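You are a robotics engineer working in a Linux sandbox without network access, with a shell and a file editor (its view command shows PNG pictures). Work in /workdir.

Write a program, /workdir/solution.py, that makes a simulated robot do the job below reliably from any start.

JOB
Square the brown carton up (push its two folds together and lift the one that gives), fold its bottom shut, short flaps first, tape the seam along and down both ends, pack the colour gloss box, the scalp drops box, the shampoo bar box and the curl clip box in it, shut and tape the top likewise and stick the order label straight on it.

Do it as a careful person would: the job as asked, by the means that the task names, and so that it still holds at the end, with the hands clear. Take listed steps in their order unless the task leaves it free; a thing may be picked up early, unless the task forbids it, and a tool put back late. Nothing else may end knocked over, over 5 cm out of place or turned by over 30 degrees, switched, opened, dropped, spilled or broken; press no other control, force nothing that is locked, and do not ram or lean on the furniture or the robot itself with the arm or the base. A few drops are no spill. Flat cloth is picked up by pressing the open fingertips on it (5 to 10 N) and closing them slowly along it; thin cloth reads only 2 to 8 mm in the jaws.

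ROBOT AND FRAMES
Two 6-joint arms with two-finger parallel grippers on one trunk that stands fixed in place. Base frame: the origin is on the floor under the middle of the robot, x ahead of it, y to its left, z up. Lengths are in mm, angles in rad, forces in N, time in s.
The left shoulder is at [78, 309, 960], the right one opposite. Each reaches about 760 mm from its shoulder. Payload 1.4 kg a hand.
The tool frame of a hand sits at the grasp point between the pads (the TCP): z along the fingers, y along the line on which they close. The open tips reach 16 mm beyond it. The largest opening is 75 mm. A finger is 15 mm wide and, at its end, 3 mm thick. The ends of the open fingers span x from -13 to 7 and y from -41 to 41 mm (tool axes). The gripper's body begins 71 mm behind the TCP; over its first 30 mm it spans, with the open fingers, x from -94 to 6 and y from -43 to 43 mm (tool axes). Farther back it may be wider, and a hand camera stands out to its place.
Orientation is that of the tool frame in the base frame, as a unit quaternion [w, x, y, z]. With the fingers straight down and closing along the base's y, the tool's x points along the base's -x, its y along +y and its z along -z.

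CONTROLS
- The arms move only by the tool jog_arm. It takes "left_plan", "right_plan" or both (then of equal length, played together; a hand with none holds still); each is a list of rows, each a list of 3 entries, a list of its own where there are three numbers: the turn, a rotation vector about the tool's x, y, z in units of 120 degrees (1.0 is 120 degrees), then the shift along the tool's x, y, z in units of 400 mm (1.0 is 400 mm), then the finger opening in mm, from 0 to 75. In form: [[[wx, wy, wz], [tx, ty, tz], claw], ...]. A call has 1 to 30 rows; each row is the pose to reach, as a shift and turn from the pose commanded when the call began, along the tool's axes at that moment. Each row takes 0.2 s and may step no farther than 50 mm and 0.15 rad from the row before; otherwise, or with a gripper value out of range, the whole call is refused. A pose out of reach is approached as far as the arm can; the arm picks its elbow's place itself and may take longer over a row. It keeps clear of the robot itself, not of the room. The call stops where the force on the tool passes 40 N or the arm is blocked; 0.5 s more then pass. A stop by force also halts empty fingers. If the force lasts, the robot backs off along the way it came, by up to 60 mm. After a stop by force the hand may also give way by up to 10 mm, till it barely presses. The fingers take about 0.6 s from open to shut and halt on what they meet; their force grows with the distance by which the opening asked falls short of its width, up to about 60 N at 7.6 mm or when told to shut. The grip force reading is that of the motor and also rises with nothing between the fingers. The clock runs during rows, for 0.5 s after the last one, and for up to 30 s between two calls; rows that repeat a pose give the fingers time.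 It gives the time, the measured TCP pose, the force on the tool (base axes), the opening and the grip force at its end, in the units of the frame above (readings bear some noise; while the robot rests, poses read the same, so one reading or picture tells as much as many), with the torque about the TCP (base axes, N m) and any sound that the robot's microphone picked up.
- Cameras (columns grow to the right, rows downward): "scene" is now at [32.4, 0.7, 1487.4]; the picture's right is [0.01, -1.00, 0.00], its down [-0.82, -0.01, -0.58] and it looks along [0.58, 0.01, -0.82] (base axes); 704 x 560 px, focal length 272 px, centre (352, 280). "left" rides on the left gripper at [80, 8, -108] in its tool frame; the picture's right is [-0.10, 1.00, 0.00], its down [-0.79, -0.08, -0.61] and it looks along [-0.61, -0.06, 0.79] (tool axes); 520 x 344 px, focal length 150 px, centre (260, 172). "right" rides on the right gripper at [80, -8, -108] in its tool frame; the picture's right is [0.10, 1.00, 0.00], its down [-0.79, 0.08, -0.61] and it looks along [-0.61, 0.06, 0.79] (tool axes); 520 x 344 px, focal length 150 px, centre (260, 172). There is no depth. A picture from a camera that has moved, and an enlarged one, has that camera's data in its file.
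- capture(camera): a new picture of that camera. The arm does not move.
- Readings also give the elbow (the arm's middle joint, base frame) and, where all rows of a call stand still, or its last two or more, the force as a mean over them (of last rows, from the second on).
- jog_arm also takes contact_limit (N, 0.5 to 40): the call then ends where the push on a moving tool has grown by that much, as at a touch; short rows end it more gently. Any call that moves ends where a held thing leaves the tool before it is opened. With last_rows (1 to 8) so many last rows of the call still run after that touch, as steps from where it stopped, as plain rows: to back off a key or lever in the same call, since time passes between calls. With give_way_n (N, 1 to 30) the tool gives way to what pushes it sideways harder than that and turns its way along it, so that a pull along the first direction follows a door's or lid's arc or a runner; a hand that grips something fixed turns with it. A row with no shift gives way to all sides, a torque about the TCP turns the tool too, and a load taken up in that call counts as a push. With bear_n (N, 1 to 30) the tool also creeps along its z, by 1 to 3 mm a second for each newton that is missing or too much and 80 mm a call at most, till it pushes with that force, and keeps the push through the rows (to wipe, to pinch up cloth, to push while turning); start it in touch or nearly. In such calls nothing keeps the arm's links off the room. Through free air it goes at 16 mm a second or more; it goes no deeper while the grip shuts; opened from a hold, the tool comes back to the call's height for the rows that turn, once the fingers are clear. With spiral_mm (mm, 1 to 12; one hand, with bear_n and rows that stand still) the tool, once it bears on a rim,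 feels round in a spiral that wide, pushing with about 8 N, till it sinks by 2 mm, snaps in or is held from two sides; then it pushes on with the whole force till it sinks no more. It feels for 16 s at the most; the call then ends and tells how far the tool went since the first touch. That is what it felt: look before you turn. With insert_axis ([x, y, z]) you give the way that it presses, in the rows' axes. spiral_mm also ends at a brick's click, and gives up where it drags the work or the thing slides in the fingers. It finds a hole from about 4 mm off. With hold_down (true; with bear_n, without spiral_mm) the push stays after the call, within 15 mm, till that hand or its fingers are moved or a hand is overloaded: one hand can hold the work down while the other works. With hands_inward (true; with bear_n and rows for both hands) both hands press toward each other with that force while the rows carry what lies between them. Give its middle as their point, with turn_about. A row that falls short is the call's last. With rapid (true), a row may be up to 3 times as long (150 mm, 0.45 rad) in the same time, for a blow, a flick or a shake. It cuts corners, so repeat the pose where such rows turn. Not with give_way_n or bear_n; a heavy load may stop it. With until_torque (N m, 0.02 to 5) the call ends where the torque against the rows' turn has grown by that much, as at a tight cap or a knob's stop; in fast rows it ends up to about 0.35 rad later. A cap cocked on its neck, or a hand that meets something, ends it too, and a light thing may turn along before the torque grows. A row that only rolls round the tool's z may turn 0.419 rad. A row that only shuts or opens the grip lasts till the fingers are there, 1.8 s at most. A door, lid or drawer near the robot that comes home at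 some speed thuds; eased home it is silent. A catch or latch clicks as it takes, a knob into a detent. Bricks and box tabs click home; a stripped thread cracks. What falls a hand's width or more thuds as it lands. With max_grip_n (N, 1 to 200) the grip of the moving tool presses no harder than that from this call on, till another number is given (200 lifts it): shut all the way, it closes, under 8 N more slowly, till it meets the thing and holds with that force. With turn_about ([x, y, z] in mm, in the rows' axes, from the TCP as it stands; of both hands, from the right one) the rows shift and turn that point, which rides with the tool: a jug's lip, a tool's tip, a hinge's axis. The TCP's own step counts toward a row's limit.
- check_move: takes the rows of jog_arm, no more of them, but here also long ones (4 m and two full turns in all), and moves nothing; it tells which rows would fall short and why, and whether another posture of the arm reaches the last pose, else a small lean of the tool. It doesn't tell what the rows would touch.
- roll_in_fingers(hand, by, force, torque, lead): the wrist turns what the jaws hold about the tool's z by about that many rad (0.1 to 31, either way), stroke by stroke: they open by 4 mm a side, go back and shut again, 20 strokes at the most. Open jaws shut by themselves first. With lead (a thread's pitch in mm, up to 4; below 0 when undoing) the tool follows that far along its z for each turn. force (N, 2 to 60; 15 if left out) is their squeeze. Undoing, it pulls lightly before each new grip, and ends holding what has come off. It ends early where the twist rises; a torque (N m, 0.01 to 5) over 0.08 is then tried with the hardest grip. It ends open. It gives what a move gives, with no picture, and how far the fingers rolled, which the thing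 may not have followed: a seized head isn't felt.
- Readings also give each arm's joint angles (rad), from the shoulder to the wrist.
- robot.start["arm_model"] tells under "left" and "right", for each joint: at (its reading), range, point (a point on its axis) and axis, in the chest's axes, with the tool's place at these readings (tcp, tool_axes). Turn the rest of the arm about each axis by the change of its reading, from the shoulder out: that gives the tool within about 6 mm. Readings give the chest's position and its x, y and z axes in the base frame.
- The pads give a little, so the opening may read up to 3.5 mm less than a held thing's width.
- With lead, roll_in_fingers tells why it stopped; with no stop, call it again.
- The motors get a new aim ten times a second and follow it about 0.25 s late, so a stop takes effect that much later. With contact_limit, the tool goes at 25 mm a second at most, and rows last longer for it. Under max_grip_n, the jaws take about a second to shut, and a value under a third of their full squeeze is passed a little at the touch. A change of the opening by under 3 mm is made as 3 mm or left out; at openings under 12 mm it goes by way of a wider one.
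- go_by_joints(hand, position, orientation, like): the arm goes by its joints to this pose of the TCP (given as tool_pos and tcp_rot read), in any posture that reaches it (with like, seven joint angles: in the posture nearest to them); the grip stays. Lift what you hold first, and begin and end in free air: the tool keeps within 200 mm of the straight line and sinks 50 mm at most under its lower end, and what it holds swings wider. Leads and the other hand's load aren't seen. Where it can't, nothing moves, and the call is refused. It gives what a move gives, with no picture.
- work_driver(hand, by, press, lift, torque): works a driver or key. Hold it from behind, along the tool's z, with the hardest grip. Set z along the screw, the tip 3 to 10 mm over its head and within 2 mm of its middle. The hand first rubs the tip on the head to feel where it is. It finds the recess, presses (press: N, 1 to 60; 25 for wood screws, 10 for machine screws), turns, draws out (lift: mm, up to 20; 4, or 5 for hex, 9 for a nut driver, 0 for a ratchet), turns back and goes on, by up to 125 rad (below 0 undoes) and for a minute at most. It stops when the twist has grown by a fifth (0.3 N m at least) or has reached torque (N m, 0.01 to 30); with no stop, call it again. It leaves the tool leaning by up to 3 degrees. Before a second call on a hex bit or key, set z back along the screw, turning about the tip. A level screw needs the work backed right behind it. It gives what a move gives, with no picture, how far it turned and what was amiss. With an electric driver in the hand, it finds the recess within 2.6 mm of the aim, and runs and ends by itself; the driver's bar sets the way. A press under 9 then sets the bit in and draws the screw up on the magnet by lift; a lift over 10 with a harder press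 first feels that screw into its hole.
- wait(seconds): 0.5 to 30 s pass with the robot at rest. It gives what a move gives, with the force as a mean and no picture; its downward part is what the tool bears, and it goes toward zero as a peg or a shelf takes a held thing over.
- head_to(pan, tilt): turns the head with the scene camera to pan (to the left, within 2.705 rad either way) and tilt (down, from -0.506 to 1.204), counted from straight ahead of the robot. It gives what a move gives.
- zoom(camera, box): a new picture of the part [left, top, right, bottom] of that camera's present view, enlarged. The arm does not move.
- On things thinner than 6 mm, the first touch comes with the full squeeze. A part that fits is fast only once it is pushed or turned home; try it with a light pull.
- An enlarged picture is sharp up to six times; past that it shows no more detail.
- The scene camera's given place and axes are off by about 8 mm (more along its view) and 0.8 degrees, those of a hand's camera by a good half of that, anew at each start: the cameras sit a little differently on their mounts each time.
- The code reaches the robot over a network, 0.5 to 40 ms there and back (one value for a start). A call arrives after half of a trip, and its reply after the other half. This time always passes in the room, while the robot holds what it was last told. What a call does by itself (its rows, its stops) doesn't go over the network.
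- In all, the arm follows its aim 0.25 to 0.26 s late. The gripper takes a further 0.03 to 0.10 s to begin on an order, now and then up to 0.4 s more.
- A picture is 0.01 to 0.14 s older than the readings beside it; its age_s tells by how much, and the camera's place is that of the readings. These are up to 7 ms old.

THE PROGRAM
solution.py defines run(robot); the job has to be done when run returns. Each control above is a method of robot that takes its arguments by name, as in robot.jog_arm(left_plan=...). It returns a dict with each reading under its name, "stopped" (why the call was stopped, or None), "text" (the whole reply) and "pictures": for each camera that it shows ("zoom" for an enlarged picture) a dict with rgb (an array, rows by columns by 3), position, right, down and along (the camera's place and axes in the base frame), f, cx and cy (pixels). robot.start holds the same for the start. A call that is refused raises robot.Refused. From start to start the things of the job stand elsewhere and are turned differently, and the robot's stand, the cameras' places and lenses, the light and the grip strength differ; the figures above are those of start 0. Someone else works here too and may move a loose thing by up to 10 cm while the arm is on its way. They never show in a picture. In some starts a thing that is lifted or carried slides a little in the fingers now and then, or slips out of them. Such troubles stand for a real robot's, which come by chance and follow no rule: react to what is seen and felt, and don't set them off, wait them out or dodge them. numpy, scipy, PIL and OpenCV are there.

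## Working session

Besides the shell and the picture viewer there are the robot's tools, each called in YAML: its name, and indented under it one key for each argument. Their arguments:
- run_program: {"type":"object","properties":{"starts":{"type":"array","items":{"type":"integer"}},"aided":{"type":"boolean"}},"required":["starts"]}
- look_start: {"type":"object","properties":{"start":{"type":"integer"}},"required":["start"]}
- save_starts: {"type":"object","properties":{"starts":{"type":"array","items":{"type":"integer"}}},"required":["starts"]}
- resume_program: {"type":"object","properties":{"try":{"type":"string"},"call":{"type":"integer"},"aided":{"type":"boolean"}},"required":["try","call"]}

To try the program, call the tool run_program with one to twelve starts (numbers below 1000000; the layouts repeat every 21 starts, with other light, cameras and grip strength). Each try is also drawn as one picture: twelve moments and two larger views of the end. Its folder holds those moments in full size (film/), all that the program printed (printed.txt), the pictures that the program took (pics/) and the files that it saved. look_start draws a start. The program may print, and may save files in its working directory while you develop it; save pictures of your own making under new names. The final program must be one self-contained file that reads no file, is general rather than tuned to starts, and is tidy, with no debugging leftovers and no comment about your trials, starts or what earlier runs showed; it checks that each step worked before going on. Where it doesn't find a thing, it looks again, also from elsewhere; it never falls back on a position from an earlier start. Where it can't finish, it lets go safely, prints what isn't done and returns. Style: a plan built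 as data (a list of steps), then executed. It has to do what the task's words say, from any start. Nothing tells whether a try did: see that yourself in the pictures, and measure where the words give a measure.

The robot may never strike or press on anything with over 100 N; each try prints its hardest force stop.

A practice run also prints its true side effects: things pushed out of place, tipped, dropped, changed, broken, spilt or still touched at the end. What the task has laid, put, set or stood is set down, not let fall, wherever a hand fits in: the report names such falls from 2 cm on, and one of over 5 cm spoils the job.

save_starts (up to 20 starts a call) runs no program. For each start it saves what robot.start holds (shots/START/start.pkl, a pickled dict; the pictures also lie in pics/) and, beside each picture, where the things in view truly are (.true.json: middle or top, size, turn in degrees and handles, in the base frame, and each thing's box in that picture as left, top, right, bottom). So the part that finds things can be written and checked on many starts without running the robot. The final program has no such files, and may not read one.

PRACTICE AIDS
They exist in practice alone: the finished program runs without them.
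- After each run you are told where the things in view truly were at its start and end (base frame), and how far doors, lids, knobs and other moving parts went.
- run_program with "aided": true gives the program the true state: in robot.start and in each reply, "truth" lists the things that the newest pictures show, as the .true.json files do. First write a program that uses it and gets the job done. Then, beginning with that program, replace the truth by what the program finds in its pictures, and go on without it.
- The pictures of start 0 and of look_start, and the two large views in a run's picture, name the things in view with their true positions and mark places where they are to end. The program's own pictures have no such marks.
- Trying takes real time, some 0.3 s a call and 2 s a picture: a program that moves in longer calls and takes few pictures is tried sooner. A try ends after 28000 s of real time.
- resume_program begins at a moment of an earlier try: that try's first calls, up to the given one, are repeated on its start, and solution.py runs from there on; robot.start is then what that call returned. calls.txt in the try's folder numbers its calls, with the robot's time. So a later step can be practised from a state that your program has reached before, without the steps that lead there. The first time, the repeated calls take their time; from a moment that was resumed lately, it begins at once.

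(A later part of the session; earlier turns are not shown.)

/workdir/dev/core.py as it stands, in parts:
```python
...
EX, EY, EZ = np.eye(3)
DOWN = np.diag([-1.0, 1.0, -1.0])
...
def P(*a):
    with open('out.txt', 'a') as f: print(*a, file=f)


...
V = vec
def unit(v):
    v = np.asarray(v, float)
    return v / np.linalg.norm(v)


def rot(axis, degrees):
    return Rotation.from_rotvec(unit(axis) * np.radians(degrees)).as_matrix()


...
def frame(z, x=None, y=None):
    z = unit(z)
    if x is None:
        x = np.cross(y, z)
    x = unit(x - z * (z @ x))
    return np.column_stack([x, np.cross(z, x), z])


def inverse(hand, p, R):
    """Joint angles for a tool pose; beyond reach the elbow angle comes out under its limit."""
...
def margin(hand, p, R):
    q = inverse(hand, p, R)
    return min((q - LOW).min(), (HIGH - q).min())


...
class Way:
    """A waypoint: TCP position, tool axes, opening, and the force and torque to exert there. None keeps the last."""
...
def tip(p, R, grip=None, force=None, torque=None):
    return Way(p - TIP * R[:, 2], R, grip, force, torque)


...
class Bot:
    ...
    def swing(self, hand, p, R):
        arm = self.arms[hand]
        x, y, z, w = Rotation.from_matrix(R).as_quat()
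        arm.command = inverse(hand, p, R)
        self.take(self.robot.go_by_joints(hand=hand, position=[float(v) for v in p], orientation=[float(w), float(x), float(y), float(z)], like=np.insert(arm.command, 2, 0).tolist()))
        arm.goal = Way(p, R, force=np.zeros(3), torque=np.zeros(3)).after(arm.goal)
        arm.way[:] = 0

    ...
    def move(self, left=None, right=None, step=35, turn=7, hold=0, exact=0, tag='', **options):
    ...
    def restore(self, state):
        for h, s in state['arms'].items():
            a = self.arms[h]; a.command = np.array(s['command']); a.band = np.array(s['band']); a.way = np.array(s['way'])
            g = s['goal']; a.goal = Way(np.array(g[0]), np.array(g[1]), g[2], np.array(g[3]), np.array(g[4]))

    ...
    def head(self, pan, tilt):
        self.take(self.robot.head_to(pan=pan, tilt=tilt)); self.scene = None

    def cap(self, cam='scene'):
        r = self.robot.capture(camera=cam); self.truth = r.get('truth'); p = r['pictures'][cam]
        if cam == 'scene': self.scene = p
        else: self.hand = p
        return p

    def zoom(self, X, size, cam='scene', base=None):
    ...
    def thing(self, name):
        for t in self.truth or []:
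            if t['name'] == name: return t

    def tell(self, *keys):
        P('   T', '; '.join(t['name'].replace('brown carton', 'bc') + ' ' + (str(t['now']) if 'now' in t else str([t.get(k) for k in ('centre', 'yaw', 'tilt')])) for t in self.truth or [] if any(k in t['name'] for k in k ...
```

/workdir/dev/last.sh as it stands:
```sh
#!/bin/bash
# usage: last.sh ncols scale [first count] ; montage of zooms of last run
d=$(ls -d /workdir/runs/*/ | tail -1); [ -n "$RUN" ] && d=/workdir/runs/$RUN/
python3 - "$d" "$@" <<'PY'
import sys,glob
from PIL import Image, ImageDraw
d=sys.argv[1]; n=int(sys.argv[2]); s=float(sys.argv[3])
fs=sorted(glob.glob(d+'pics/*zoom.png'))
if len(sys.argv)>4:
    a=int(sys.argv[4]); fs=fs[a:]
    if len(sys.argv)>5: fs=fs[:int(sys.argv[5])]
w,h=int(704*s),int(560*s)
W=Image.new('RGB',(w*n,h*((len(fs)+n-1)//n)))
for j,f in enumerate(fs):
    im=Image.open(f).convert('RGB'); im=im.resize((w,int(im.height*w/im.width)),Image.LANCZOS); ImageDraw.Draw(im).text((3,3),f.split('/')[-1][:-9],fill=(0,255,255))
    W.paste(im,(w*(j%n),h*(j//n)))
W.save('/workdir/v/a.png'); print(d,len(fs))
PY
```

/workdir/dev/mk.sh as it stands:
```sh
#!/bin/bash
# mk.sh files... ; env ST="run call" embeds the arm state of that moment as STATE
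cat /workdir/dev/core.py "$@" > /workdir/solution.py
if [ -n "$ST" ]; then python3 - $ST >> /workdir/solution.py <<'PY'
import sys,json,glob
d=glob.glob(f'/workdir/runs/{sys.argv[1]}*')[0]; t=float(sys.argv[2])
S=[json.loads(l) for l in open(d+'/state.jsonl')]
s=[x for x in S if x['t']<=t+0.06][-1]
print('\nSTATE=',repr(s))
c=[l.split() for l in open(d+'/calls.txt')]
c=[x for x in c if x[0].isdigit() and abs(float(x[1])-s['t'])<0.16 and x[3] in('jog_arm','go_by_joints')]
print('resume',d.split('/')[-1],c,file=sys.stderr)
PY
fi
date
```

```bash
cd /workdir; dev/last.sh 3 0.8; d=$(ls -d runs/*/ | tail -1); cat $d/out.txt
```

```text
/workdir/runs/009_start12/ 6
skip
skip
skip
skip
above(3) t=11.4 l p=[440.   -5.1 852.2] e=[ 0.   0.7 -0.9] re=[0.1 0.3 0.3] F=[-1.5  0.9 -2.5] w=0.0
above(3) t=11.4 r p=[ 442.9 -429.1  855.6] e=[ 2.9 -0.8 -0.1] re=[ 0.1 -0.6 -0.1] F=[-0.9  0.9 -3.8] w=0.0
40(3) t=16.4 l p=[440.7  -5.9 792.6] e=[ 0.7 -0.1 -0.5] re=[-0.1  0.   0. ] F=[ 0.3 -0.8 -5.4] w=0.0
40(3) t=16.4 r p=[ 439.3 -426.3  795.3] e=[-0.7  2.  -0.4] re=[0.3 0.3 0. ] F=[ 8.9 -3.9 -1.6] w=0.0
20(1) t=18.9 l p=[440.9  -5.8 774.1] e=[0.9 0.  1. ] re=[-0.2 -0.3 -0. ] F=[ 1.4 -1.8  3.7] w=0.0
20(1) t=18.9 r p=[ 439.8 -427.3  774.9] e=[-0.2  1.  -0.8] re=[ 0.1 -0.2 -0. ] F=[-3.1  1.4  3.8] w=0.0
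10(2) t=22.4 l p=[440.4  -6.  763.6] e=[ 0.4 -0.2  0.5] re=[-0.  -0.1 -0.1] F=[-0.3  0.   2. ] w=0.0
10(2) t=22.4 r p=[ 439.2 -427.9  766. ] e=[-0.8  0.4  0.3] re=[0.2 0.2 0. ] F=[-0.1  0.4 -3.3] w=0.0
table t=23.5 l p=[435.7  -4.7 752.7] e=[-4.3  1.1 -0.4] re=[ 0.4  1.1 -0.1] F=[-0.9  1.6  5.6] w=0.0
table t=23.5 r p=[ 439.4 -429.4  755.2] e=[-0.6 -1.1 -0.5] re=[0.  0.2 0. ] F=[-0.9  0.4  8. ] w=0.0
touch t=25.3 l p=[439.1 -12.  752.9] e=[-0.9 13.8 -0.2] re=[1.8 1.5 0.7] F=[-10.1   8.7   6.5] w=0.0
touch t=25.3 r p=[ 441.9 -420.7  756.9] e=[  1.9 -12.4   1.2] re=[-1.4 -0.5 -0.4] F=[ 9.  -7.5 -0.1] w=0.0
F10 t=27.0 l p=[439. -17. 754.] e=[-1.   8.8  0.9] re=[1.  1.1 0.4] F=[-9.3 16.4  8.7] w=0.0
F10 t=27.0 r p=[ 442.2 -404.2  757.3] e=[2.2 4.1 1.6] re=[ 0.4 -0.1  0.2] F=[  4.1 -10.5  -2.8] w=0.0
   T bc left wall 2.0; bc back wall 178.0
F20 t=28.9 l p=[437.9 -19.5 755.1] e=[-2.1  6.3  2. ] re=[0.6 1.2 0.2] F=[-6.4 24.1  7. ] w=0.0
F20 t=28.9 r p=[ 442.  -401.5  757.4] e=[2.  6.8 1.7] re=[ 0.7 -0.1  0.3] F=[  8.1 -21.4  -3.1] w=0.0
   T bc left wall 2.0; bc back wall 178.0
F27 t=30.4 l p=[437.  -21.4 755.9] e=[-3.   4.4  2.8] re=[ 0.3  1.2 -0. ] F=[-8.9 32.2  6.6] w=0.0
F27 t=30.4 r p=[ 441.7 -399.4  757.1] e=[1.7 8.9 1.4] re=[ 1.  -0.   0.3] F=[  8.7 -25.6  -3. ] w=0.0
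   T bc left wall 2.0; bc back wall 178.0
z6 t=31.9 r p=[ 441.7 -399.4  764. ] e=[1.7 8.9 2.3] re=[ 1.  -0.1  0.3] F=[  1.4 -24.5  -4. ] w=0.0
   T bc left wall 2.0; bc back wall 178.0
z12 t=33.3 r p=[ 441.6 -399.6  771.9] e=[1.6 8.7 4.2] re=[ 0.9 -0.   0.3] F=[  0.5 -23.7  -3.5] w=0.0
   T bc left wall 2.0; bc back wall 178.0
z20 t=34.9 r p=[ 441.4 -399.8  784.3] e=[1.4 8.5 8.6] re=[ 0.9 -0.   0.3] F=[  0.9 -24.1  -2.7] w=0.0
   T bc left wall 2.0; bc back wall 178.0
```

View /workdir/v/a.png

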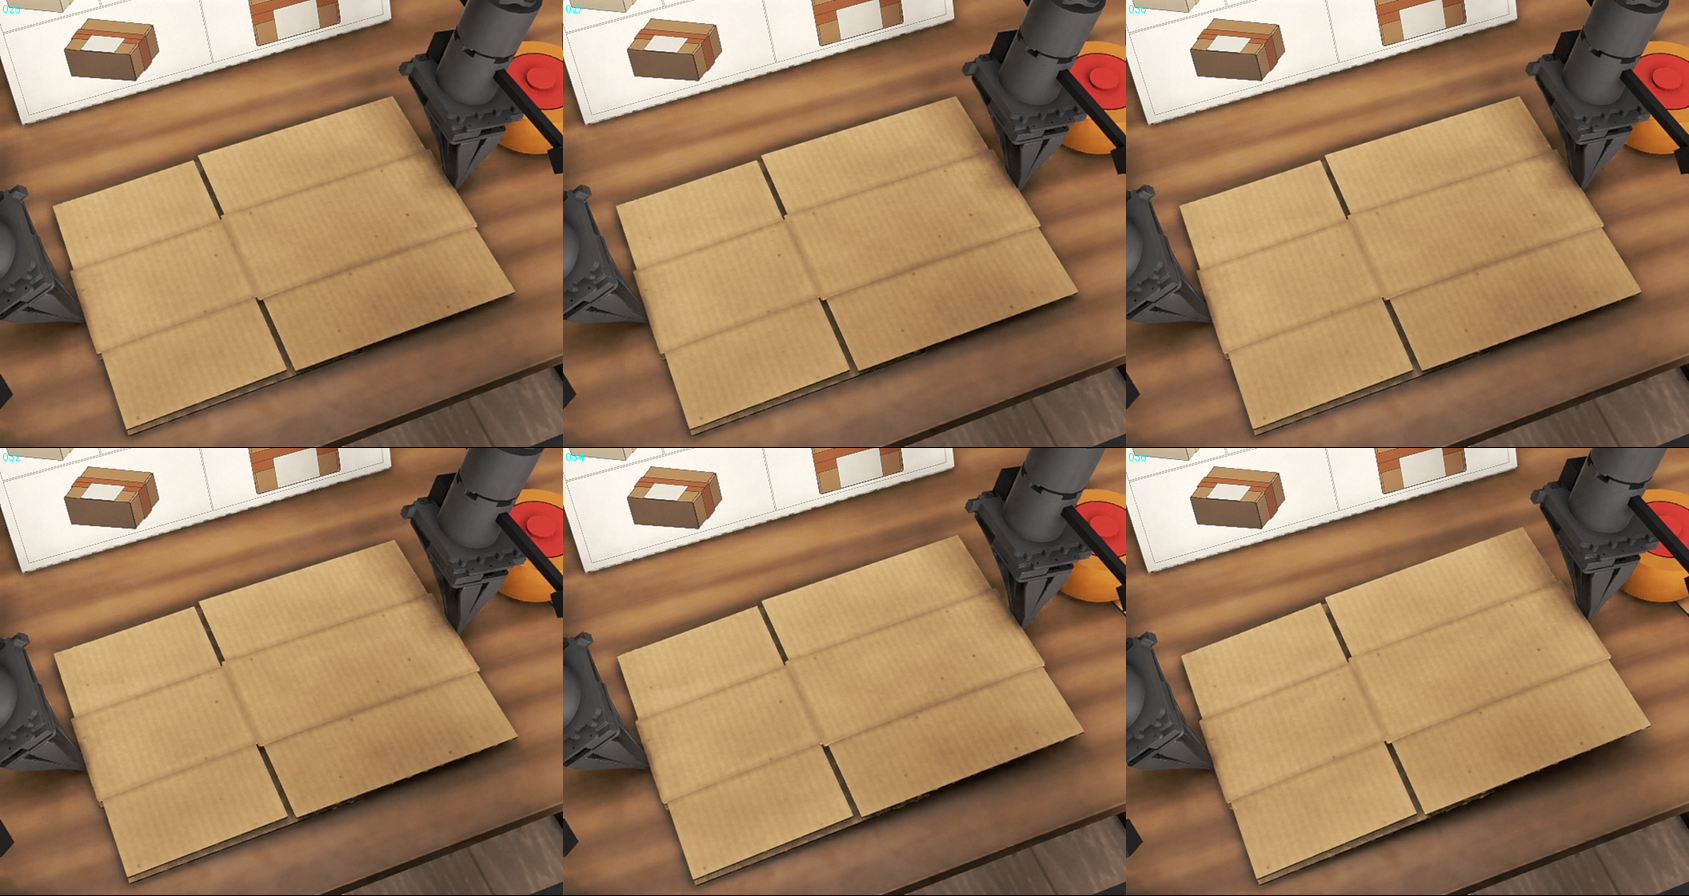

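```bash
cd /workdir
cat > dev/e6.py <<'EOF'
def run(robot):
    b=Bot(robot)
    b.head(-0.35,1.0)
    b.swing('left',V(200,480,950),DOWN); b.swing('right',V(330,-300,950),DOWN)
    X=V(520,-250,1050)
    cam=b.cap()['position']; v=unit(X-cam)
    z=unit(V(0.7,0.5,0.3)-v*(v@V(0.7,0.5,0.3)))
    for R,g in [(frame(z,x=v),75),(frame(z,x=v),0),(frame(z,y=v),0),(frame(z,y=-v),0)]:
        if margin('right',X,R)<0.05: P('skip',inverse('right',X,R)); continue
        b.move(right=Way(X,R,g),exact=1); b.zoom(X-R[:,2]*60,280)
    A=V(440,-35,740); B=V(440,-255,740); C=V(440,-405,740)
    b.move(right=Way(V(400,-400,900),DOWN))
    first=True
    for tl,tr,zl,zr in [(15,25,0,0),(35,25,0,7),(35,40,0,4),(35,40,0,7),(45,0,0,0),(5,25,0,9),(25,20,2,5)]:
        RL=rot(EX,-tl)@DOWN; RR=rot(EX,tr)@DOWN
        if first: b.move(left=tip(A+V(0,20,100),RL,0),right=tip(C+V(0,-20,100),RR,0)); first=False
        b.move(left=tip(A+V(0,20,8),RL,force=V(0,0,0)),right=tip(C+V(0,-20,8),RR,force=V(0,0,0)),exact=1)
        b.move(left=tip(A+V(0,20,zl),RL),right=tip(C+V(0,-20,zr),RR),exact=2)
        b.move(left=tip(A+V(0,3,zl),RL),right=tip(C+V(0,-3,zr),RR),hold=1,step=5)
        b.move(left=Way(force=V(0,-28,-2)),right=Way(force=V(0,28,1)),hold=2)
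        b.move(right=tip(C+V(0,0,zr+10),RR),hold=5,tag=f'{tl,tr,zl,zr}',step=3)
        b.zoom(C+V(0,0,20),150); b.tell('wall')
        t=b.thing('brown carton left wall') or b.thing('brown carton right wall')
        if t and t['now']>4: break
        b.move(right=tip(C+V(0,0,zr),RR),step=3)
        b.move(left=Way(force=V(0,0,0)),right=Way(force=V(0,0,0)))
        c=b.thing('brown carton back wall')
        if c: 
            d=V(c['centre'][0]-440,c['centre'][1]+295,0); A=V(440,-35,740)+d; C=V(440,-405,740)+d
EOF
dev/mk.sh dev/e6.py
```

```text
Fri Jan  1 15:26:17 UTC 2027
```

run_program:
  starts: [12]
  aided: true

```text
start 12: the program ran to its end; ended at 133 s after 83 calls; force stops 0; side effects: po carton back is still touched; picture: runs/010_start12/film.png
truly, at the start (base frame, mm): brown carton middle [440.0, -145.0, 742.0], turned -90.0 degrees; colour gloss box middle [359.0, 245.0, 758.0], turned 14.0 degrees; brown carton inside top [398.0, -145.0, 818.0], turned -90.0 degrees; scalp drops box middle [491.0, 96.0, 758.0], turned 84.0 degrees; shampoo bar box middle [310.0, 81.0, 755.0], turned -53.0 degrees; curl clip box middle [533.0, 201.0, 752.0], turned -28.0 degrees; order label middle [590.0, 80.0, 815.0], turned -90.0 degrees; brown carton left bottom flap middle [358.0, -110.0, 748.0], turned to 0.0 degrees (shut 90.0, open 0.0); brown carton front bottom flap middle [354.0, -145.0, 742.0], turned to 0.0 degrees (shut 90.0, open 0.0); brown carton left wall middle [440.0, -110.0, 748.0], turned to 2.0 degrees (shut 90.0, open 0.0); brown carton back bottom flap middle [354.0, -295.0, 751.0], turned to 0.0 degrees (shut 90.0, open 0.0); brown carton left top flap middle [522.0, -110.0, 748.0], turned to 0.0 degrees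 (shut 90.0, open 0.0); brown carton front top flap middle [526.0, -145.0, 742.0], turned to 0.0 degrees (shut 90.0, open 0.0); brown carton back wall middle [440.0, -295.0, 751.0], turned to 178.0 degrees (shut 90.0, open 0.0); brown carton back top flap middle [526.0, -295.0, 751.0], turned to 0.0 degrees (shut 90.0, open 0.0); label feeder middle [616.0, 80.0, 777.0], turned -90.0 degrees
truly, at the end (base frame, mm): brown carton middle [446.0, -241.0, 746.0], turned -86.0 degrees; colour gloss box middle [359.0, 245.0, 758.0], turned 14.0 degrees; brown carton inside top [404.0, -246.0, 822.0], turned -86.0 degrees; scalp drops box middle [491.0, 96.0, 758.0], turned 84.0 degrees; shampoo bar box middle [310.0, 81.0, 755.0], turned -53.0 degrees; curl clip box middle [533.0, 201.0, 752.0], turned -28.0 degrees; order label middle [589.0, 101.0, 815.0], turned -98.0 degrees; brown carton back wall middle [456.0, -391.0, 749.0], turned to 178.0 degrees (shut 90.0, open 0.0); brown carton back top flap middle [542.0, -385.0, 749.0], turned to 0.0 degrees (shut 90.0, open 0.0); brown carton back bottom flap middle [370.0, -396.0, 749.0], turned to 0.1 degrees (shut 90.0, open 0.0); brown carton front top flap middle [532.0, -235.0, 746.0], turned to 0.0 degrees (shut 90.0, open 0.0); brown carton front bottom flap middle [360.0, -247.0, 746.0], turned to 0.2 degrees (shut 90.0, open 0.0); brown carton left wall middle [443.0, -206.0, 753.0], turned to 2.0 degrees (shut 90.0, open 0.0); brown carton left top flap middle [526.0, -200.0, 753.0], turned to 0.4 degrees (shut 90.0, open 0.0); brown carton left bottom flap middle [361.0, -212.0, 753.0], turned to 0.0 degrees (shut 90.0, open 0.0); label feeder middle [615.0, 97.0, 777.0], turned -98.0 degrees
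truly, parts that move: brown carton left bottom flap turns from 90 (shut) to 0 (open) degrees: 0 at the start, 0 to 0.1 on the way, 0 at the end; brown carton front bottom flap turns from 90 (shut) to 0 (open) degrees: 0 at the start, 0 to 0.2 on the way, 0.2 at the end; brown carton left wall turns from 90 (shut) to 0 (open) degrees: 2 at the start, 2 to 2 on the way, 2 at the end; brown carton back bottom flap turns from 90 (shut) to 0 (open) degrees: 0 at the start, 0 to 0.1 on the way, 0.1 at the end; brown carton left top flap turns from 90 (shut) to 0 (open) degrees: 0 at the start, 0 to 0.4 on the way, 0.4 at the end; brown carton front top flap turns from 90 (shut) to 0 (open) degrees: 0 at the start, -0.1 to 0.1 on the way, 0 at the end; brown carton back wall turns from 90 (shut) to 0 (open) degrees: 178 at the start, 178 to 178 on the way, 178 at the end; brown carton back top flap turns from 90 (shut) to 0 (open) degrees: 0 at the start, 0 to 0 on the way, 0 at the end
```

```bash
cd /workdir; dev/last.sh 4 0.7; d=$(ls -d runs/*/ | tail -1); cat $d/out.txt
```

```text
/workdir/runs/010_start12/ 7
skip [-0.1  0.5  2.4 -2.   0.8 -0.3]
skip [-0.1  0.5  2.4 -2.   0.8 -0.3]
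skip [-0.1  0.8  2.3 -2.1  0.9 -1.9]
skip [-0.2  0.6  2.2 -2.   0.7  1.3]
(15, 25, 0, 0) t=22.2 r p=[ 437.6 -410.   762.7] e=[-2.4  1.8 -1.8] re=[ 0.8  0.7 -0.3] F=[  3.8 -28.7  -4.2] w=0.0
   T bc left wall 2.0; bc back wall 178.0
(35, 25, 0, 7) t=39.9 r p=[ 437.8 -412.5  777.5] e=[-0.2  3.3  6. ] re=[ 0.7  0.1 -0.3] F=[  5.4 -29.2  -2.7] w=0.0
   T bc left wall 2.0; bc back wall 178.0
(35, 40, 0, 4) t=57.5 r p=[ 443.3 -317.6  798.3] e=[  2.3 103.7  32. ] re=[20.2  9.4 -5.7] F=[11.1 -7.  -5.1] w=0.0
   T bc back wall 178.0; bc left wall 2.0
!! reach  right -0.21
!! reach  right -0.21
!! reach  right -0.21
!! reach  right -0.2
!! reach (35, 40, 0, 7) right -0.21
(35, 40, 0, 7) t=74.6 r p=[ 518.4 -369.9  766. ] e=[69.4 85.4 -3.3] re=[ 14.7 -11.3  -4.4] F=[ 8.  -4.7 -4.9] w=0.0
   T bc back wall 178.0; bc left wall 2.0
!! reach  right -0.16
!! reach  right -0.15
(45, 0, 0, 0) t=93.3 r p=[ 485.5 -261.1  785.9] e=[-27.5 147.9  19.9] re=[25.6  8.9 -0.8] F=[13.3 -1.8 -3.2] w=0.0
   T bc back wall 178.0; bc left wall 2.0
(5, 25, 0, 9) t=111.7 r p=[ 452.  -199.8  812.4] e=[-27.  125.   38.9] re=[23.8 10.4 -1. ] F=[-4.4  0.2 -2.7] w=0.0
   T bc left wall 2.0; bc back wall 178.0
(25, 20, 2, 5) t=128.9 r p=[ 422.7 -251.5  793.4] e=[-41.3 128.   23.4] re=[23.3 14.3 -2.6] F=[ 5.8 -2.7 -3.3] w=0.0
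   T bc left wall 2.0; bc back wall 178.0
```

View /workdir/v/a.png

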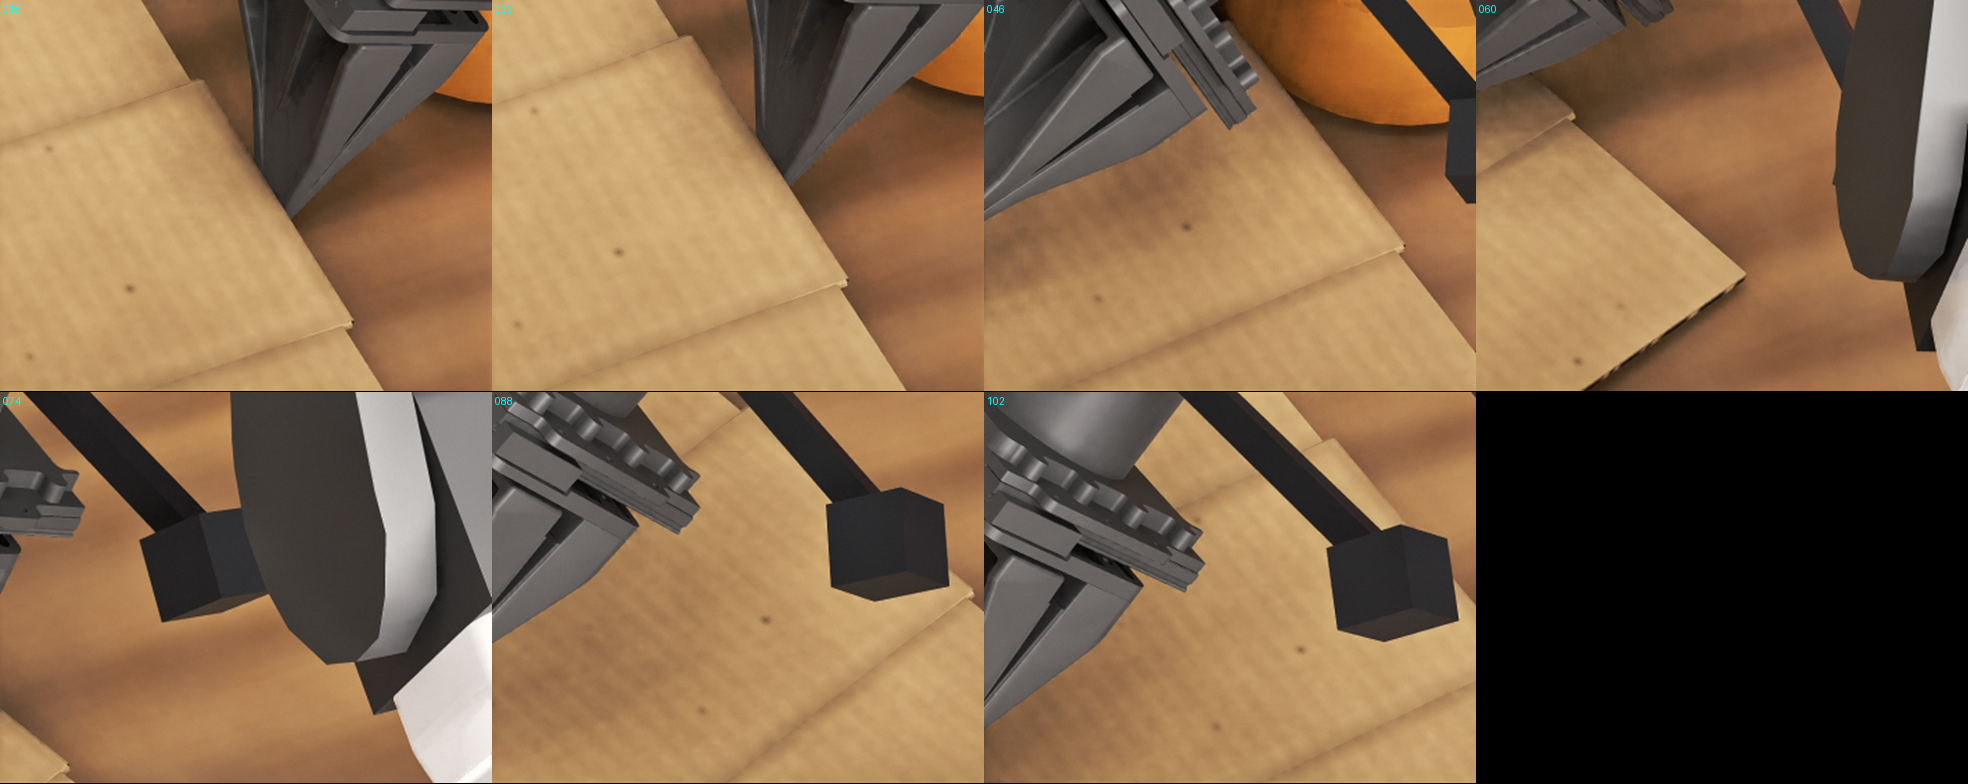

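```bash
cd /workdir; cat > dev/e7.py <<'EOF'
def run(robot):
    b=Bot(robot)
    b.head(-0.35,1.0)
    b.swing('left',V(330,150,950),DOWN); b.swing('right',V(330,-300,950),DOWN)
    A=V(440,-35,740); B=V(440,-255,740); C=V(440,-405,740)
    E=V(316,-150,740)
    RL=frame(V(0.36,-0.45,-1),y=EX); RR=rot(EX,25)@DOWN
    b.move(left=tip(E+V(-20,0,80),RL,0),right=tip(C+V(0,-20,80),RR,0))
    b.move(left=tip(E+V(-20,0,10),RL),right=tip(C+V(0,-20,10),RR),exact=1)
    b.move(left=tip(E+V(-20,0,0),RL,force=V(0,0,-3)),right=tip(C+V(0,-20,0),RR,force=V(0,0,-2)),hold=2,tag='table')
    z0=b.left.p[2]+16*RL[2,2]-740; P('z0',z0)
    b.move(left=tip(E+V(-20,0,z0+7),RL,force=V(0,0,0)),exact=3,tag='up')
    b.zoom(b.left.p,70,'left')
    b.move(left=tip(E+V(6,0,z0+7),RL),step=4,hold=2,tag='in')
    b.zoom(b.left.p,70,'left')
    b.move(left=tip(E+V(6,0,z0+3),RL,force=V(0,0,-4)),hold=2,tag='press')
    b.zoom(b.left.p,70,'left')
    b.move(right=tip(C+V(0,2,0),RR,force=V(0,3,-1)),step=4,hold=2,tag='touch')
    for z in (8,16,26):
        b.move(right=tip(C+V(0,3,z),RR,force=V(0,4,1)),step=3,hold=2,tag=f'z{z}')
        b.zoom(B+V(-30,0,40),450); b.tell('carton')
    b.move(right=tip(C+V(0,-30,20),RR,force=V(0,0,0)),step=5,hold=2)
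    b.move(left=tip(E+V(-30,0,20),RL,force=V(0,0,0)),step=5,hold=2)
    b.zoom(B+V(-30,0,40),450); b.tell('carton')
EOF
dev/mk.sh dev/e7.py
```

```text
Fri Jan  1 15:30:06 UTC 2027
```

run_program:
  starts: [12]
  aided: true

```text
start 12: the program ran to its end; ended at 31 s after 28 calls; force stops 0; side effects: none; picture: runs/011_start12/film.png
truly, at the start (base frame, mm): brown carton middle [440.0, -145.0, 742.0], turned -90.0 degrees; colour gloss box middle [359.0, 245.0, 758.0], turned 14.0 degrees; brown carton inside top [398.0, -145.0, 818.0], turned -90.0 degrees; scalp drops box middle [491.0, 96.0, 758.0], turned 84.0 degrees; shampoo bar box middle [310.0, 81.0, 755.0], turned -53.0 degrees; curl clip box middle [533.0, 201.0, 752.0], turned -28.0 degrees; order label middle [590.0, 80.0, 815.0], turned -90.0 degrees; brown carton left bottom flap middle [358.0, -110.0, 748.0], turned to 0.0 degrees (shut 90.0, open 0.0); brown carton front bottom flap middle [354.0, -145.0, 742.0], turned to 0.0 degrees (shut 90.0, open 0.0); brown carton left wall middle [440.0, -110.0, 748.0], turned to 2.0 degrees (shut 90.0, open 0.0); brown carton back bottom flap middle [354.0, -295.0, 751.0], turned to 0.0 degrees (shut 90.0, open 0.0); brown carton left top flap middle [522.0, -110.0, 748.0], turned to 0.0 degrees (shut 90.0, open 0.0); brown carton front top flap middle [526.0, -145.0, 742.0], turned to 0.0 degrees (shut 90.0, open 0.0); brown carton back wall middle [440.0, -295.0, 751.0], turned to 178.0 degrees (shut 90.0, open 0.0); brown carton back top flap middle [526.0, -295.0, 751.0], turned to 0.0 degrees (shut 90.0, open 0.0); label feeder middle [616.0, 80.0, 777.0], turned -90.0 degrees
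truly, at the end (base frame, mm): brown carton middle [439.0, -122.0, 742.0], turned -92.0 degrees; colour gloss box middle [359.0, 245.0, 758.0], turned 14.0 degrees; brown carton inside top [397.0, -121.0, 818.0], turned -92.0 degrees; scalp drops box middle [491.0, 96.0, 758.0], turned 84.0 degrees; shampoo bar box middle [310.0, 81.0, 755.0], turned -53.0 degrees; curl clip box middle [533.0, 201.0, 752.0], turned -28.0 degrees; order label middle [590.0, 80.0, 815.0], turned -90.0 degrees; brown carton front bottom flap middle [353.0, -119.0, 742.0], turned to 0.0 degrees (shut 90.0, open 0.0); red tape gun middle [464.0, -536.0, 769.0], turned 10.0 degrees; brown carton left bottom flap middle [358.0, -84.0, 748.0], turned to 0.0 degrees (shut 90.0, open 0.0); brown carton right wall middle [432.0, -307.0, 744.0], turned to 2.0 degrees (shut 90.0, open 0.0); brown carton back bottom flap middle [347.0, -269.0, 751.0], turned to 0.0 degrees (shut 90.0, open 0.0); brown carton right top flap middle [514.0, -310.0, 744.0], turned to -0.0 degrees (shut 90.0, open 0.0); brown carton right bottom flap middle [350.0, -304.0, 744.0], turned to -0.0 degrees (shut 90.0, open 0.0); brown carton back wall middle [433.0, -272.0, 751.0], turned to 178.0 degrees (shut 90.0, open 0.0); brown carton back top flap middle [520.0, -275.0, 751.0], turned to 0.0 degrees (shut 90.0, open 0.0)
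truly, parts that move: brown carton left bottom flap turns from 90 (shut) to 0 (open) degrees: 0 at the start, 0 to 0 on the way, 0 at the end; brown carton front bottom flap turns from 90 (shut) to 0 (open) degrees: 0 at the start, 0 to 0 on the way, 0 at the end; brown carton left wall turns from 90 (shut) to 0 (open) degrees: 2 at the start, 2 to 2 on the way, 2 at the end; brown carton back bottom flap turns from 90 (shut) to 0 (open) degrees: 0 at the start, 0 to 0 on the way, 0 at the end; brown carton left top flap turns from 90 (shut) to 0 (open) degrees: 0 at the start, 0 to 0 on the way, 0 at the end; brown carton front top flap turns from 90 (shut) to 0 (open) degrees: 0 at the start, 0 to 0 on the way, 0 at the end; brown carton back wall turns from 90 (shut) to 0 (open) degrees: 178 at the start, 178 to 178 on the way, 178 at the end; brown carton back top flap turns from 90 (shut) to 0 (open) degrees: 0 at the start, 0 to 0 on the way, 0 at the end
```

```bash
cd /workdir; dev/last.sh 4 0.65; d=$(ls -d runs/*/ | tail -1); cat $d/out.txt
```

```text
/workdir/runs/011_start12/ 7
table t=11.7 l p=[ 288.7 -134.8  748.2] e=[-2.3  9.  -5.7] re=[1.5 0.5 0.4] F=[-0.2 -1.7  7.5] w=0.0
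table t=11.7 r p=[ 443.1 -432.7  757.3] e=[ 3.1 -0.9  2.8] re=[-0.5 -0.7  0.2] F=[0.9 0.4 5. ] w=0.0
z0 -5.662819497926762
up(1) t=14.2 l p=[ 291.7 -143.5  754.7] e=[ 0.7  0.3 -0.5] re=[ 0.1 -0.1  0.1] F=[-1.4  1.6 -3.4] w=0.0
in t=16.6 l p=[ 315.9 -145.1  760.4] e=[-1.1 -1.3  5.2] re=[-0.5 -0.3 -0.1] F=[-6.5 10.8  3.5] w=0.0
press t=18.1 l p=[ 313.2 -140.9  747.9] e=[-3.8  2.9 -3.3] re=[ 0.7  0.6 -0.3] F=[-5.4  8.6  6.4] w=0.0
touch t=20.3 r p=[ 440.  -408.3  756.5] e=[0.  1.5 2. ] re=[ 0.9 -0.1 -0.5] F=[ 9.6 -9.  -0.3] w=0.0
z8 t=21.9 r p=[ 428.1 -393.8  761.9] e=[-11.9  15.   -0.6] re=[2.3 3.3 0.6] F=[ 5.9 -4.  -4.5] w=0.0
   T bc [[439.0, -122.0, 742.0], -92.0, 0]; bc front bottom flap 0.0; bc left bottom flap 0.0; bc back wall 178.0; bc back bottom flap 0.0; bc back top flap 0.0; bc left wall 2.0; bc front top flap 0.0; bc left top flap 0.0
z16 t=23.5 r p=[ 432.6 -394.4  771.7] e=[-7.4 14.4  1.2] re=[2.7 2.2 0.5] F=[-0.3 -0.9 -4.5] w=0.0
   T bc [[439.0, -122.0, 742.0], -92.0, 0]; bc front bottom flap 0.0; bc left bottom flap 0.0; bc back wall 178.0; bc back bottom flap 0.0; bc back top flap 0.0; bc left wall 2.0; bc front top flap 0.0; bc left top flap 0.0
z26 t=25.3 r p=[ 433.4 -394.9  781.6] e=[-6.6 13.9  1.1] re=[2.7 2.4 0.4] F=[ 1.4 -0.6 -4.2] w=0.0
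   T bc [[439.0, -122.0, 742.0], -92.0, 0]; bc front bottom flap 0.0; bc left bottom flap 0.0; bc back bottom flap 0.0; bc back wall 178.0; bc back top flap 0.0; bc left wall 2.0; bc front top flap 0.0; bc left top flap 0.0
   T bc [[439.0, -122.0, 742.0], -92.0, 0]; bc front bottom flap 0.0; bc left bottom flap 0.0; bc back bottom flap 0.0; bc back wall 178.0; bc back top flap 0.0; bc left wall 2.0; bc front top flap 0.0; bc left top flap 0.0
```

View /workdir/v/a.png

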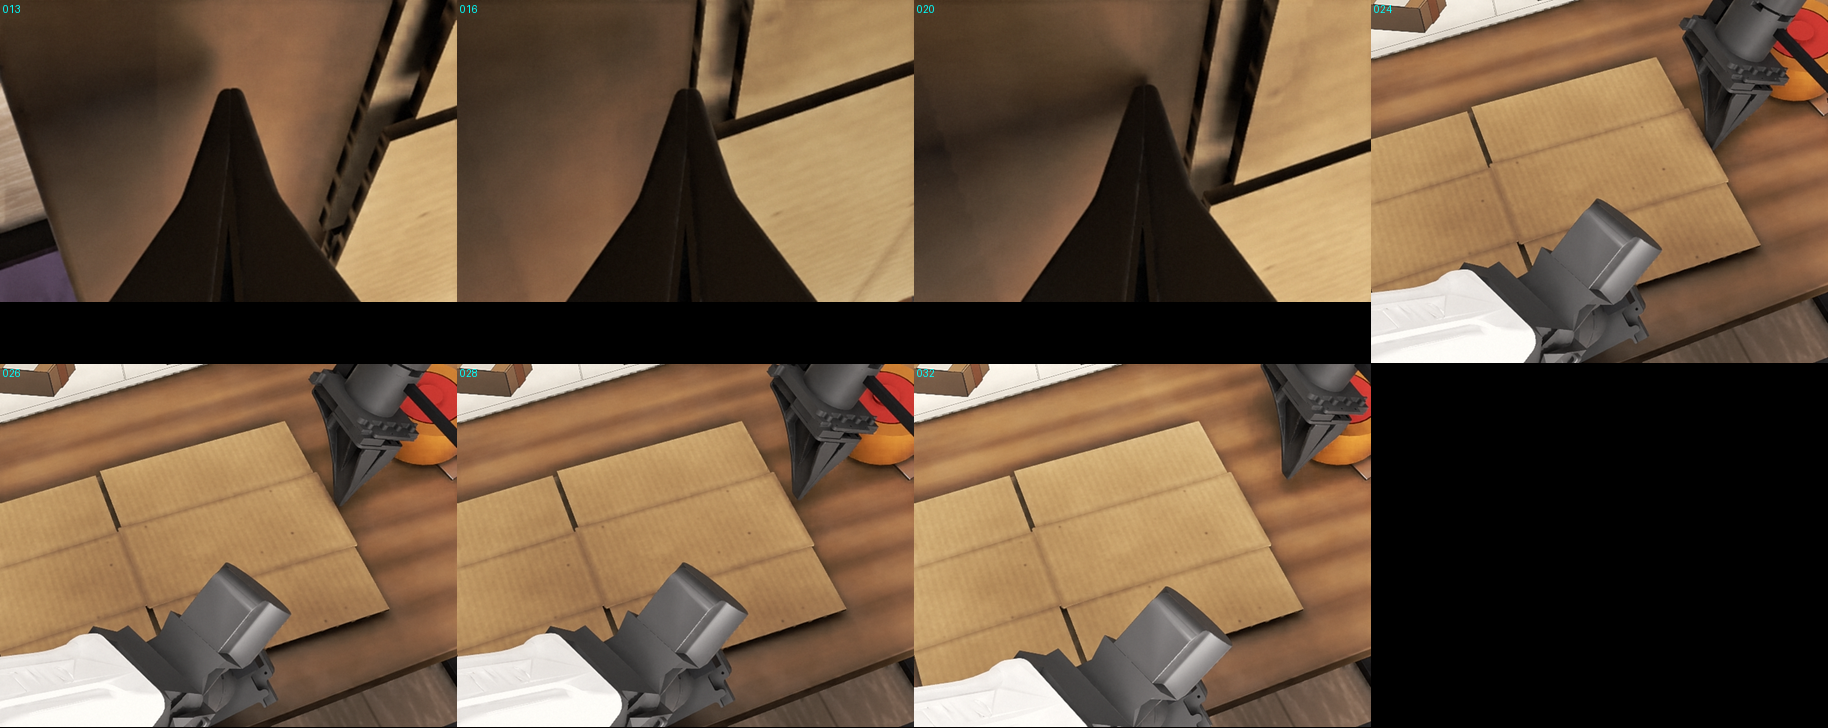

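```bash
cd /workdir; sed -i 's/E+V(6,0,z0+7)/E+V(15,0,z0+6)/; s/E+V(6,0,z0+3),RL,force=V(0,0,-4)/E+V(15,0,z0+3),RL,force=V(1,0,-12)/; s/RR=rot(EX,25)/RR=rot(EX,35)/; s/C+V(0,2,0),RR,force=V(0,3,-1)/C+V(0,8,0),RR,force=V(0,2,-1)/; s/C+V(0,3,z),RR,force=V(0,4,1)/C+V(0,10,z),RR,force=V(0,3,1)/' dev/e7.py; dev/mk.sh dev/e7.py
```

```text
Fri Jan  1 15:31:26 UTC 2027
```

run_program:
  starts: [12]
  aided: true

```text
start 12: the program ran to its end; ended at 35 s after 30 calls; force stops 0; side effects: po gun is still touched; picture: runs/012_start12/film.png
truly, at the start (base frame, mm): brown carton middle [440.0, -145.0, 742.0], turned -90.0 degrees; colour gloss box middle [359.0, 245.0, 758.0], turned 14.0 degrees; brown carton inside top [398.0, -145.0, 818.0], turned -90.0 degrees; scalp drops box middle [491.0, 96.0, 758.0], turned 84.0 degrees; shampoo bar box middle [310.0, 81.0, 755.0], turned -53.0 degrees; curl clip box middle [533.0, 201.0, 752.0], turned -28.0 degrees; order label middle [590.0, 80.0, 815.0], turned -90.0 degrees; brown carton left bottom flap middle [358.0, -110.0, 748.0], turned to 0.0 degrees (shut 90.0, open 0.0); brown carton front bottom flap middle [354.0, -145.0, 742.0], turned to 0.0 degrees (shut 90.0, open 0.0); brown carton left wall middle [440.0, -110.0, 748.0], turned to 2.0 degrees (shut 90.0, open 0.0); brown carton back bottom flap middle [354.0, -295.0, 751.0], turned to 0.0 degrees (shut 90.0, open 0.0); brown carton left top flap middle [522.0, -110.0, 748.0], turned to 0.0 degrees (shut 90.0, open 0.0); brown carton front top flap middle [526.0, -145.0, 742.0], turned to 0.0 degrees (shut 90.0, open 0.0); brown carton back wall middle [440.0, -295.0, 751.0], turned to 178.0 degrees (shut 90.0, open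 0.0); brown carton back top flap middle [526.0, -295.0, 751.0], turned to 0.0 degrees (shut 90.0, open 0.0); label feeder middle [616.0, 80.0, 777.0], turned -90.0 degrees
truly, at the end (base frame, mm): brown carton middle [440.0, -145.0, 742.0], turned -90.0 degrees; colour gloss box middle [359.0, 245.0, 758.0], turned 14.0 degrees; brown carton inside top [398.0, -145.0, 819.0], turned -90.0 degrees; scalp drops box middle [491.0, 96.0, 758.0], turned 84.0 degrees; shampoo bar box middle [310.0, 81.0, 755.0], turned -53.0 degrees; curl clip box middle [533.0, 201.0, 752.0], turned -28.0 degrees; order label middle [590.0, 80.0, 815.0], turned -90.0 degrees; brown carton front bottom flap middle [354.0, -145.0, 742.0], turned to -0.0 degrees (shut 90.0, open 0.0); brown carton left bottom flap middle [358.0, -110.0, 748.0], turned to 0.4 degrees (shut 90.0, open 0.0); brown carton right wall middle [441.0, -330.0, 744.0], turned to 2.0 degrees (shut 90.0, open 0.0); red tape gun middle [463.0, -542.0, 769.0], turned 4.0 degrees; brown carton right bottom flap middle [359.0, -330.0, 744.0], turned to -0.0 degrees (shut 90.0, open 0.0); brown carton back wall middle [441.0, -295.0, 751.0], turned to 178.0 degrees (shut 90.0, open 0.0); brown carton back bottom flap middle [355.0, -295.0, 751.0], turned to 0.0 degrees (shut 90.0, open 0.0); brown carton back top flap middle [527.0, -294.0, 751.0], turned to 0.2 degrees (shut 90.0, open 0.0); brown carton left wall middle [440.0, -110.0, 748.0], turned to 2.0 degrees (shut 90.0, open 0.0)
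truly, parts that move: brown carton left bottom flap turns from 90 (shut) to 0 (open) degrees: 0 at the start, 0 to 0.6 on the way, 0.4 at the end; brown carton front bottom flap turns from 90 (shut) to 0 (open) degrees: 0 at the start, 0 to 0 on the way, -0 at the end; brown carton left wall turns from 90 (shut) to 0 (open) degrees: 2 at the start, 2 to 2 on the way, 2 at the end; brown carton back bottom flap turns from 90 (shut) to 0 (open) degrees: 0 at the start, 0 to 0 on the way, 0 at the end; brown carton left top flap turns from 90 (shut) to 0 (open) degrees: 0 at the start, 0 to 0.2 on the way, 0.2 at the end; brown carton front top flap turns from 90 (shut) to 0 (open) degrees: 0 at the start, 0 to 0 on the way, -0 at the end; brown carton back wall turns from 90 (shut) to 0 (open) degrees: 178 at the start, 178 to 178 on the way, 178 at the end; brown carton back top flap turns from 90 (shut) to 0 (open) degrees: 0 at the start, 0 to 0.2 on the way, 0.2 at the end
```

```bash
cd /workdir; dev/last.sh 4 0.55; d=$(ls -d runs/*/ | tail -1); cat $d/out.txt
```

```text
/workdir/runs/012_start12/ 7
table t=11.6 l p=[ 289.5 -136.1  748.3] e=[-1.5  7.7 -5.6] re=[1.6 0.4 0. ] F=[-2.1 -0.3  5.6] w=0.0
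table t=11.6 r p=[ 446.9 -436.7  757.5] e=[ 6.9 -2.5  4.4] re=[-0.6 -1.8  0.4] F=[2.4 0.9 9.5] w=0.0
z0 -5.562819497926853
up(3) t=16.4 l p=[ 289.1 -143.2  754.4] e=[-1.9  0.6 -0.9] re=[ 0.3  0.2 -0.2] F=[-3.3  7.3  2.8] w=0.0
in t=19.2 l p=[ 326.3 -144.1  758.9] e=[ 0.3 -0.3  4.6] re=[-0.3 -0.4  0.1] F=[-5.6 10.5  2.3] w=0.0
press t=21.3 l p=[ 326.5 -142.1  755.4] e=[0.5 1.7 4.1] re=[ 0.2 -0.2  0.1] F=[-5.9  8.2 16.6] w=0.0
touch t=23.7 r p=[ 446.2 -417.1  756.3] e=[  6.2 -10.9   3.2] re=[-1.3 -2.4 -0.4] F=[ 4.2 -6.6  0.7] w=0.0
z8 t=25.3 r p=[ 446.1 -416.2  757.7] e=[  6.1 -12.   -3.4] re=[-1.2 -2.3 -0.4] F=[ 11.  -12.3  -4.6] w=0.0
   T bc front bottom flap -0.0; bc left bottom flap 0.6; bc back wall 178.0; bc left wall 2.0; bc back bottom flap 0.0; bc back top flap 0.0; bc front top flap -0.0; bc left top flap 0.0; carton leaflet [[769.0, -240.0, 873.0], -90.0, 0]
z16 t=26.9 r p=[ 446.6 -415.7  762.1] e=[  6.6 -11.5  -7. ] re=[-1.4 -2.6 -0.5] F=[  9.6 -11.1  -3.9] w=0.0
   T bc front bottom flap -0.0; bc left bottom flap 0.6; bc back wall 178.0; bc left wall 2.0; bc back bottom flap 0.0; bc back top flap 0.0; bc front top flap -0.0; bc left top flap 0.0; carton leaflet [[769.0, -240.0, 873.0], -90.0, 0]
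z26 t=28.7 r p=[ 446.7 -415.6  767.5] e=[  6.7 -11.4 -11.6] re=[-1.5 -2.5 -0.3] F=[ 2.5 -6.2 -6.6] w=0.0
   T bc front bottom flap -0.0; bc left bottom flap 0.6; bc back wall 178.0; bc left wall 2.0; bc back bottom flap 0.0; bc back top flap 0.0; bc front top flap -0.0; bc left top flap 0.0; carton leaflet [[769.0, -240.0, 873.0], -90.0, 0]
   T bc [[440.0, -145.0, 742.0], -90.0, 0]; bc front bottom flap -0.0; bc left bottom flap 0.4; bc back wall 178.0; bc back bottom flap 0.0; bc back top flap 0.2; bc left wall 2.0; bc left top flap 0.2; bc front top flap -0.0
```

View /workdir/v/a.png

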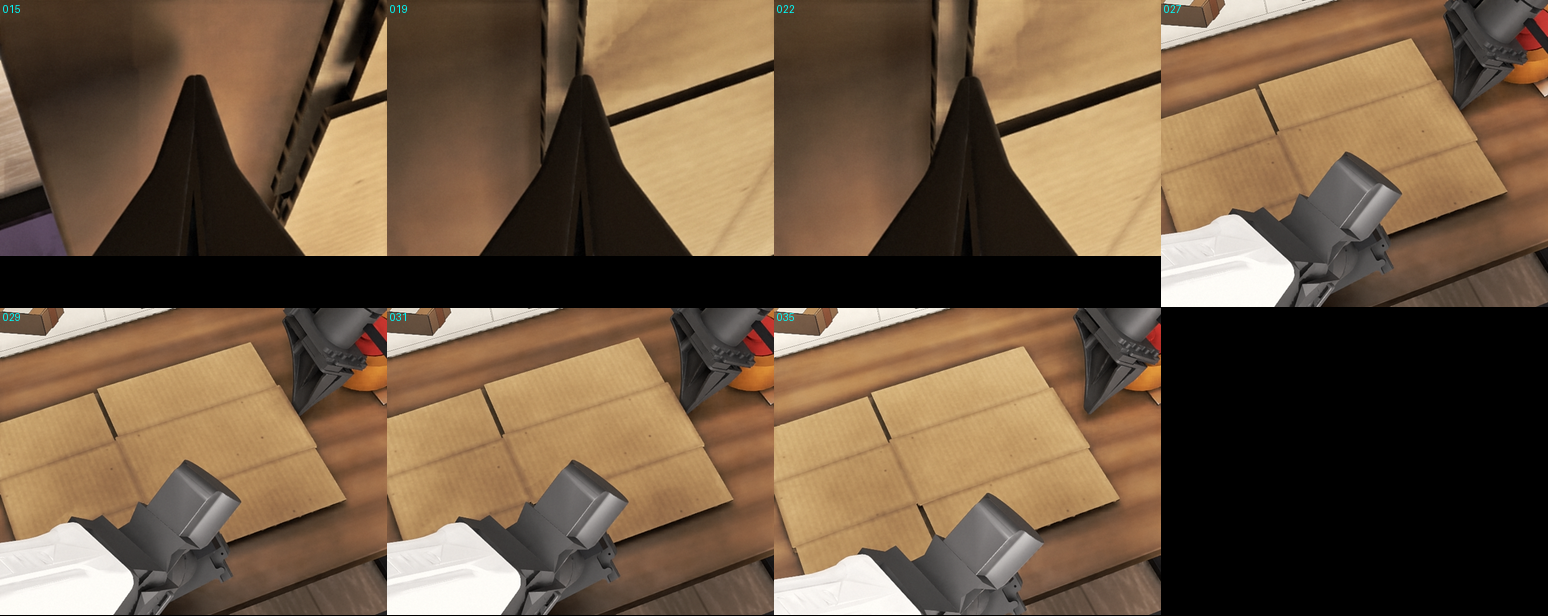

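```bash
cd /workdir
cat > dev/e7.py <<'EOF'
def run(robot):
    b=Bot(robot)
    b.head(-0.35,1.0)
    b.swing('left',V(330,150,950),DOWN); b.swing('right',V(330,-300,950),DOWN)
    A=V(440,-35,740); B=V(440,-255,740); C=V(440,-405,740)
    E=V(316,-150,740)
    RL=frame(V(0.36,-0.45,-1),y=EX); RR=rot(EX,25)@DOWN
    b.move(left=tip(E+V(-20,0,80),RL,0),right=tip(C+V(0,-20,80),RR,0))
    b.move(left=tip(E+V(-10,0,10),RL),right=tip(C+V(0,-20,10),RR),exact=1)
    b.move(left=tip(E+V(-10,0,0),RL,force=V(0,0,-2)),right=tip(C+V(0,-20,0),RR,force=V(0,0,-2)),hold=2,tag='table')
    z0=b.left.p[2]+16*RL[2,2]-740; P('z0',z0)
    for x in (-10,0,6,10,13):
        b.move(left=tip(E+V(x,0,z0+7),RL,force=V(0,0,0)),exact=3,tag='up')
    b.zoom(b.left.p,70,'left')
    b.move(left=tip(E+V(14,0,z0+3),RL,force=V(1,0,-12)),hold=2,tag='press')
    b.zoom(b.left.p,70,'left')
    b.move(right=tip(C+V(0,8,0),RR,force=V(0,2,-1)),step=4,hold=2,tag='touch')
    for z in (8,16,26):
        b.move(right=tip(C+V(0,10,z),RR,force=V(0,4,1)),step=3,hold=2,tag=f'z{z}')
        b.zoom(B+V(-30,0,40),450); b.tell('wall','front bottom')
    b.zoom(b.left.p,70,'left')
    b.move(right=tip(C+V(0,-15,20),RR,force=V(0,0,0)),step=5,hold=2)
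    b.move(left=tip(E+V(-30,0,20),RL,force=V(0,0,0)),step=5,hold=2)
    b.zoom(B+V(-30,0,40),450); b.tell('carton')
EOF
dev/mk.sh dev/e7.py
```

```text
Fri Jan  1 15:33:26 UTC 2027
```

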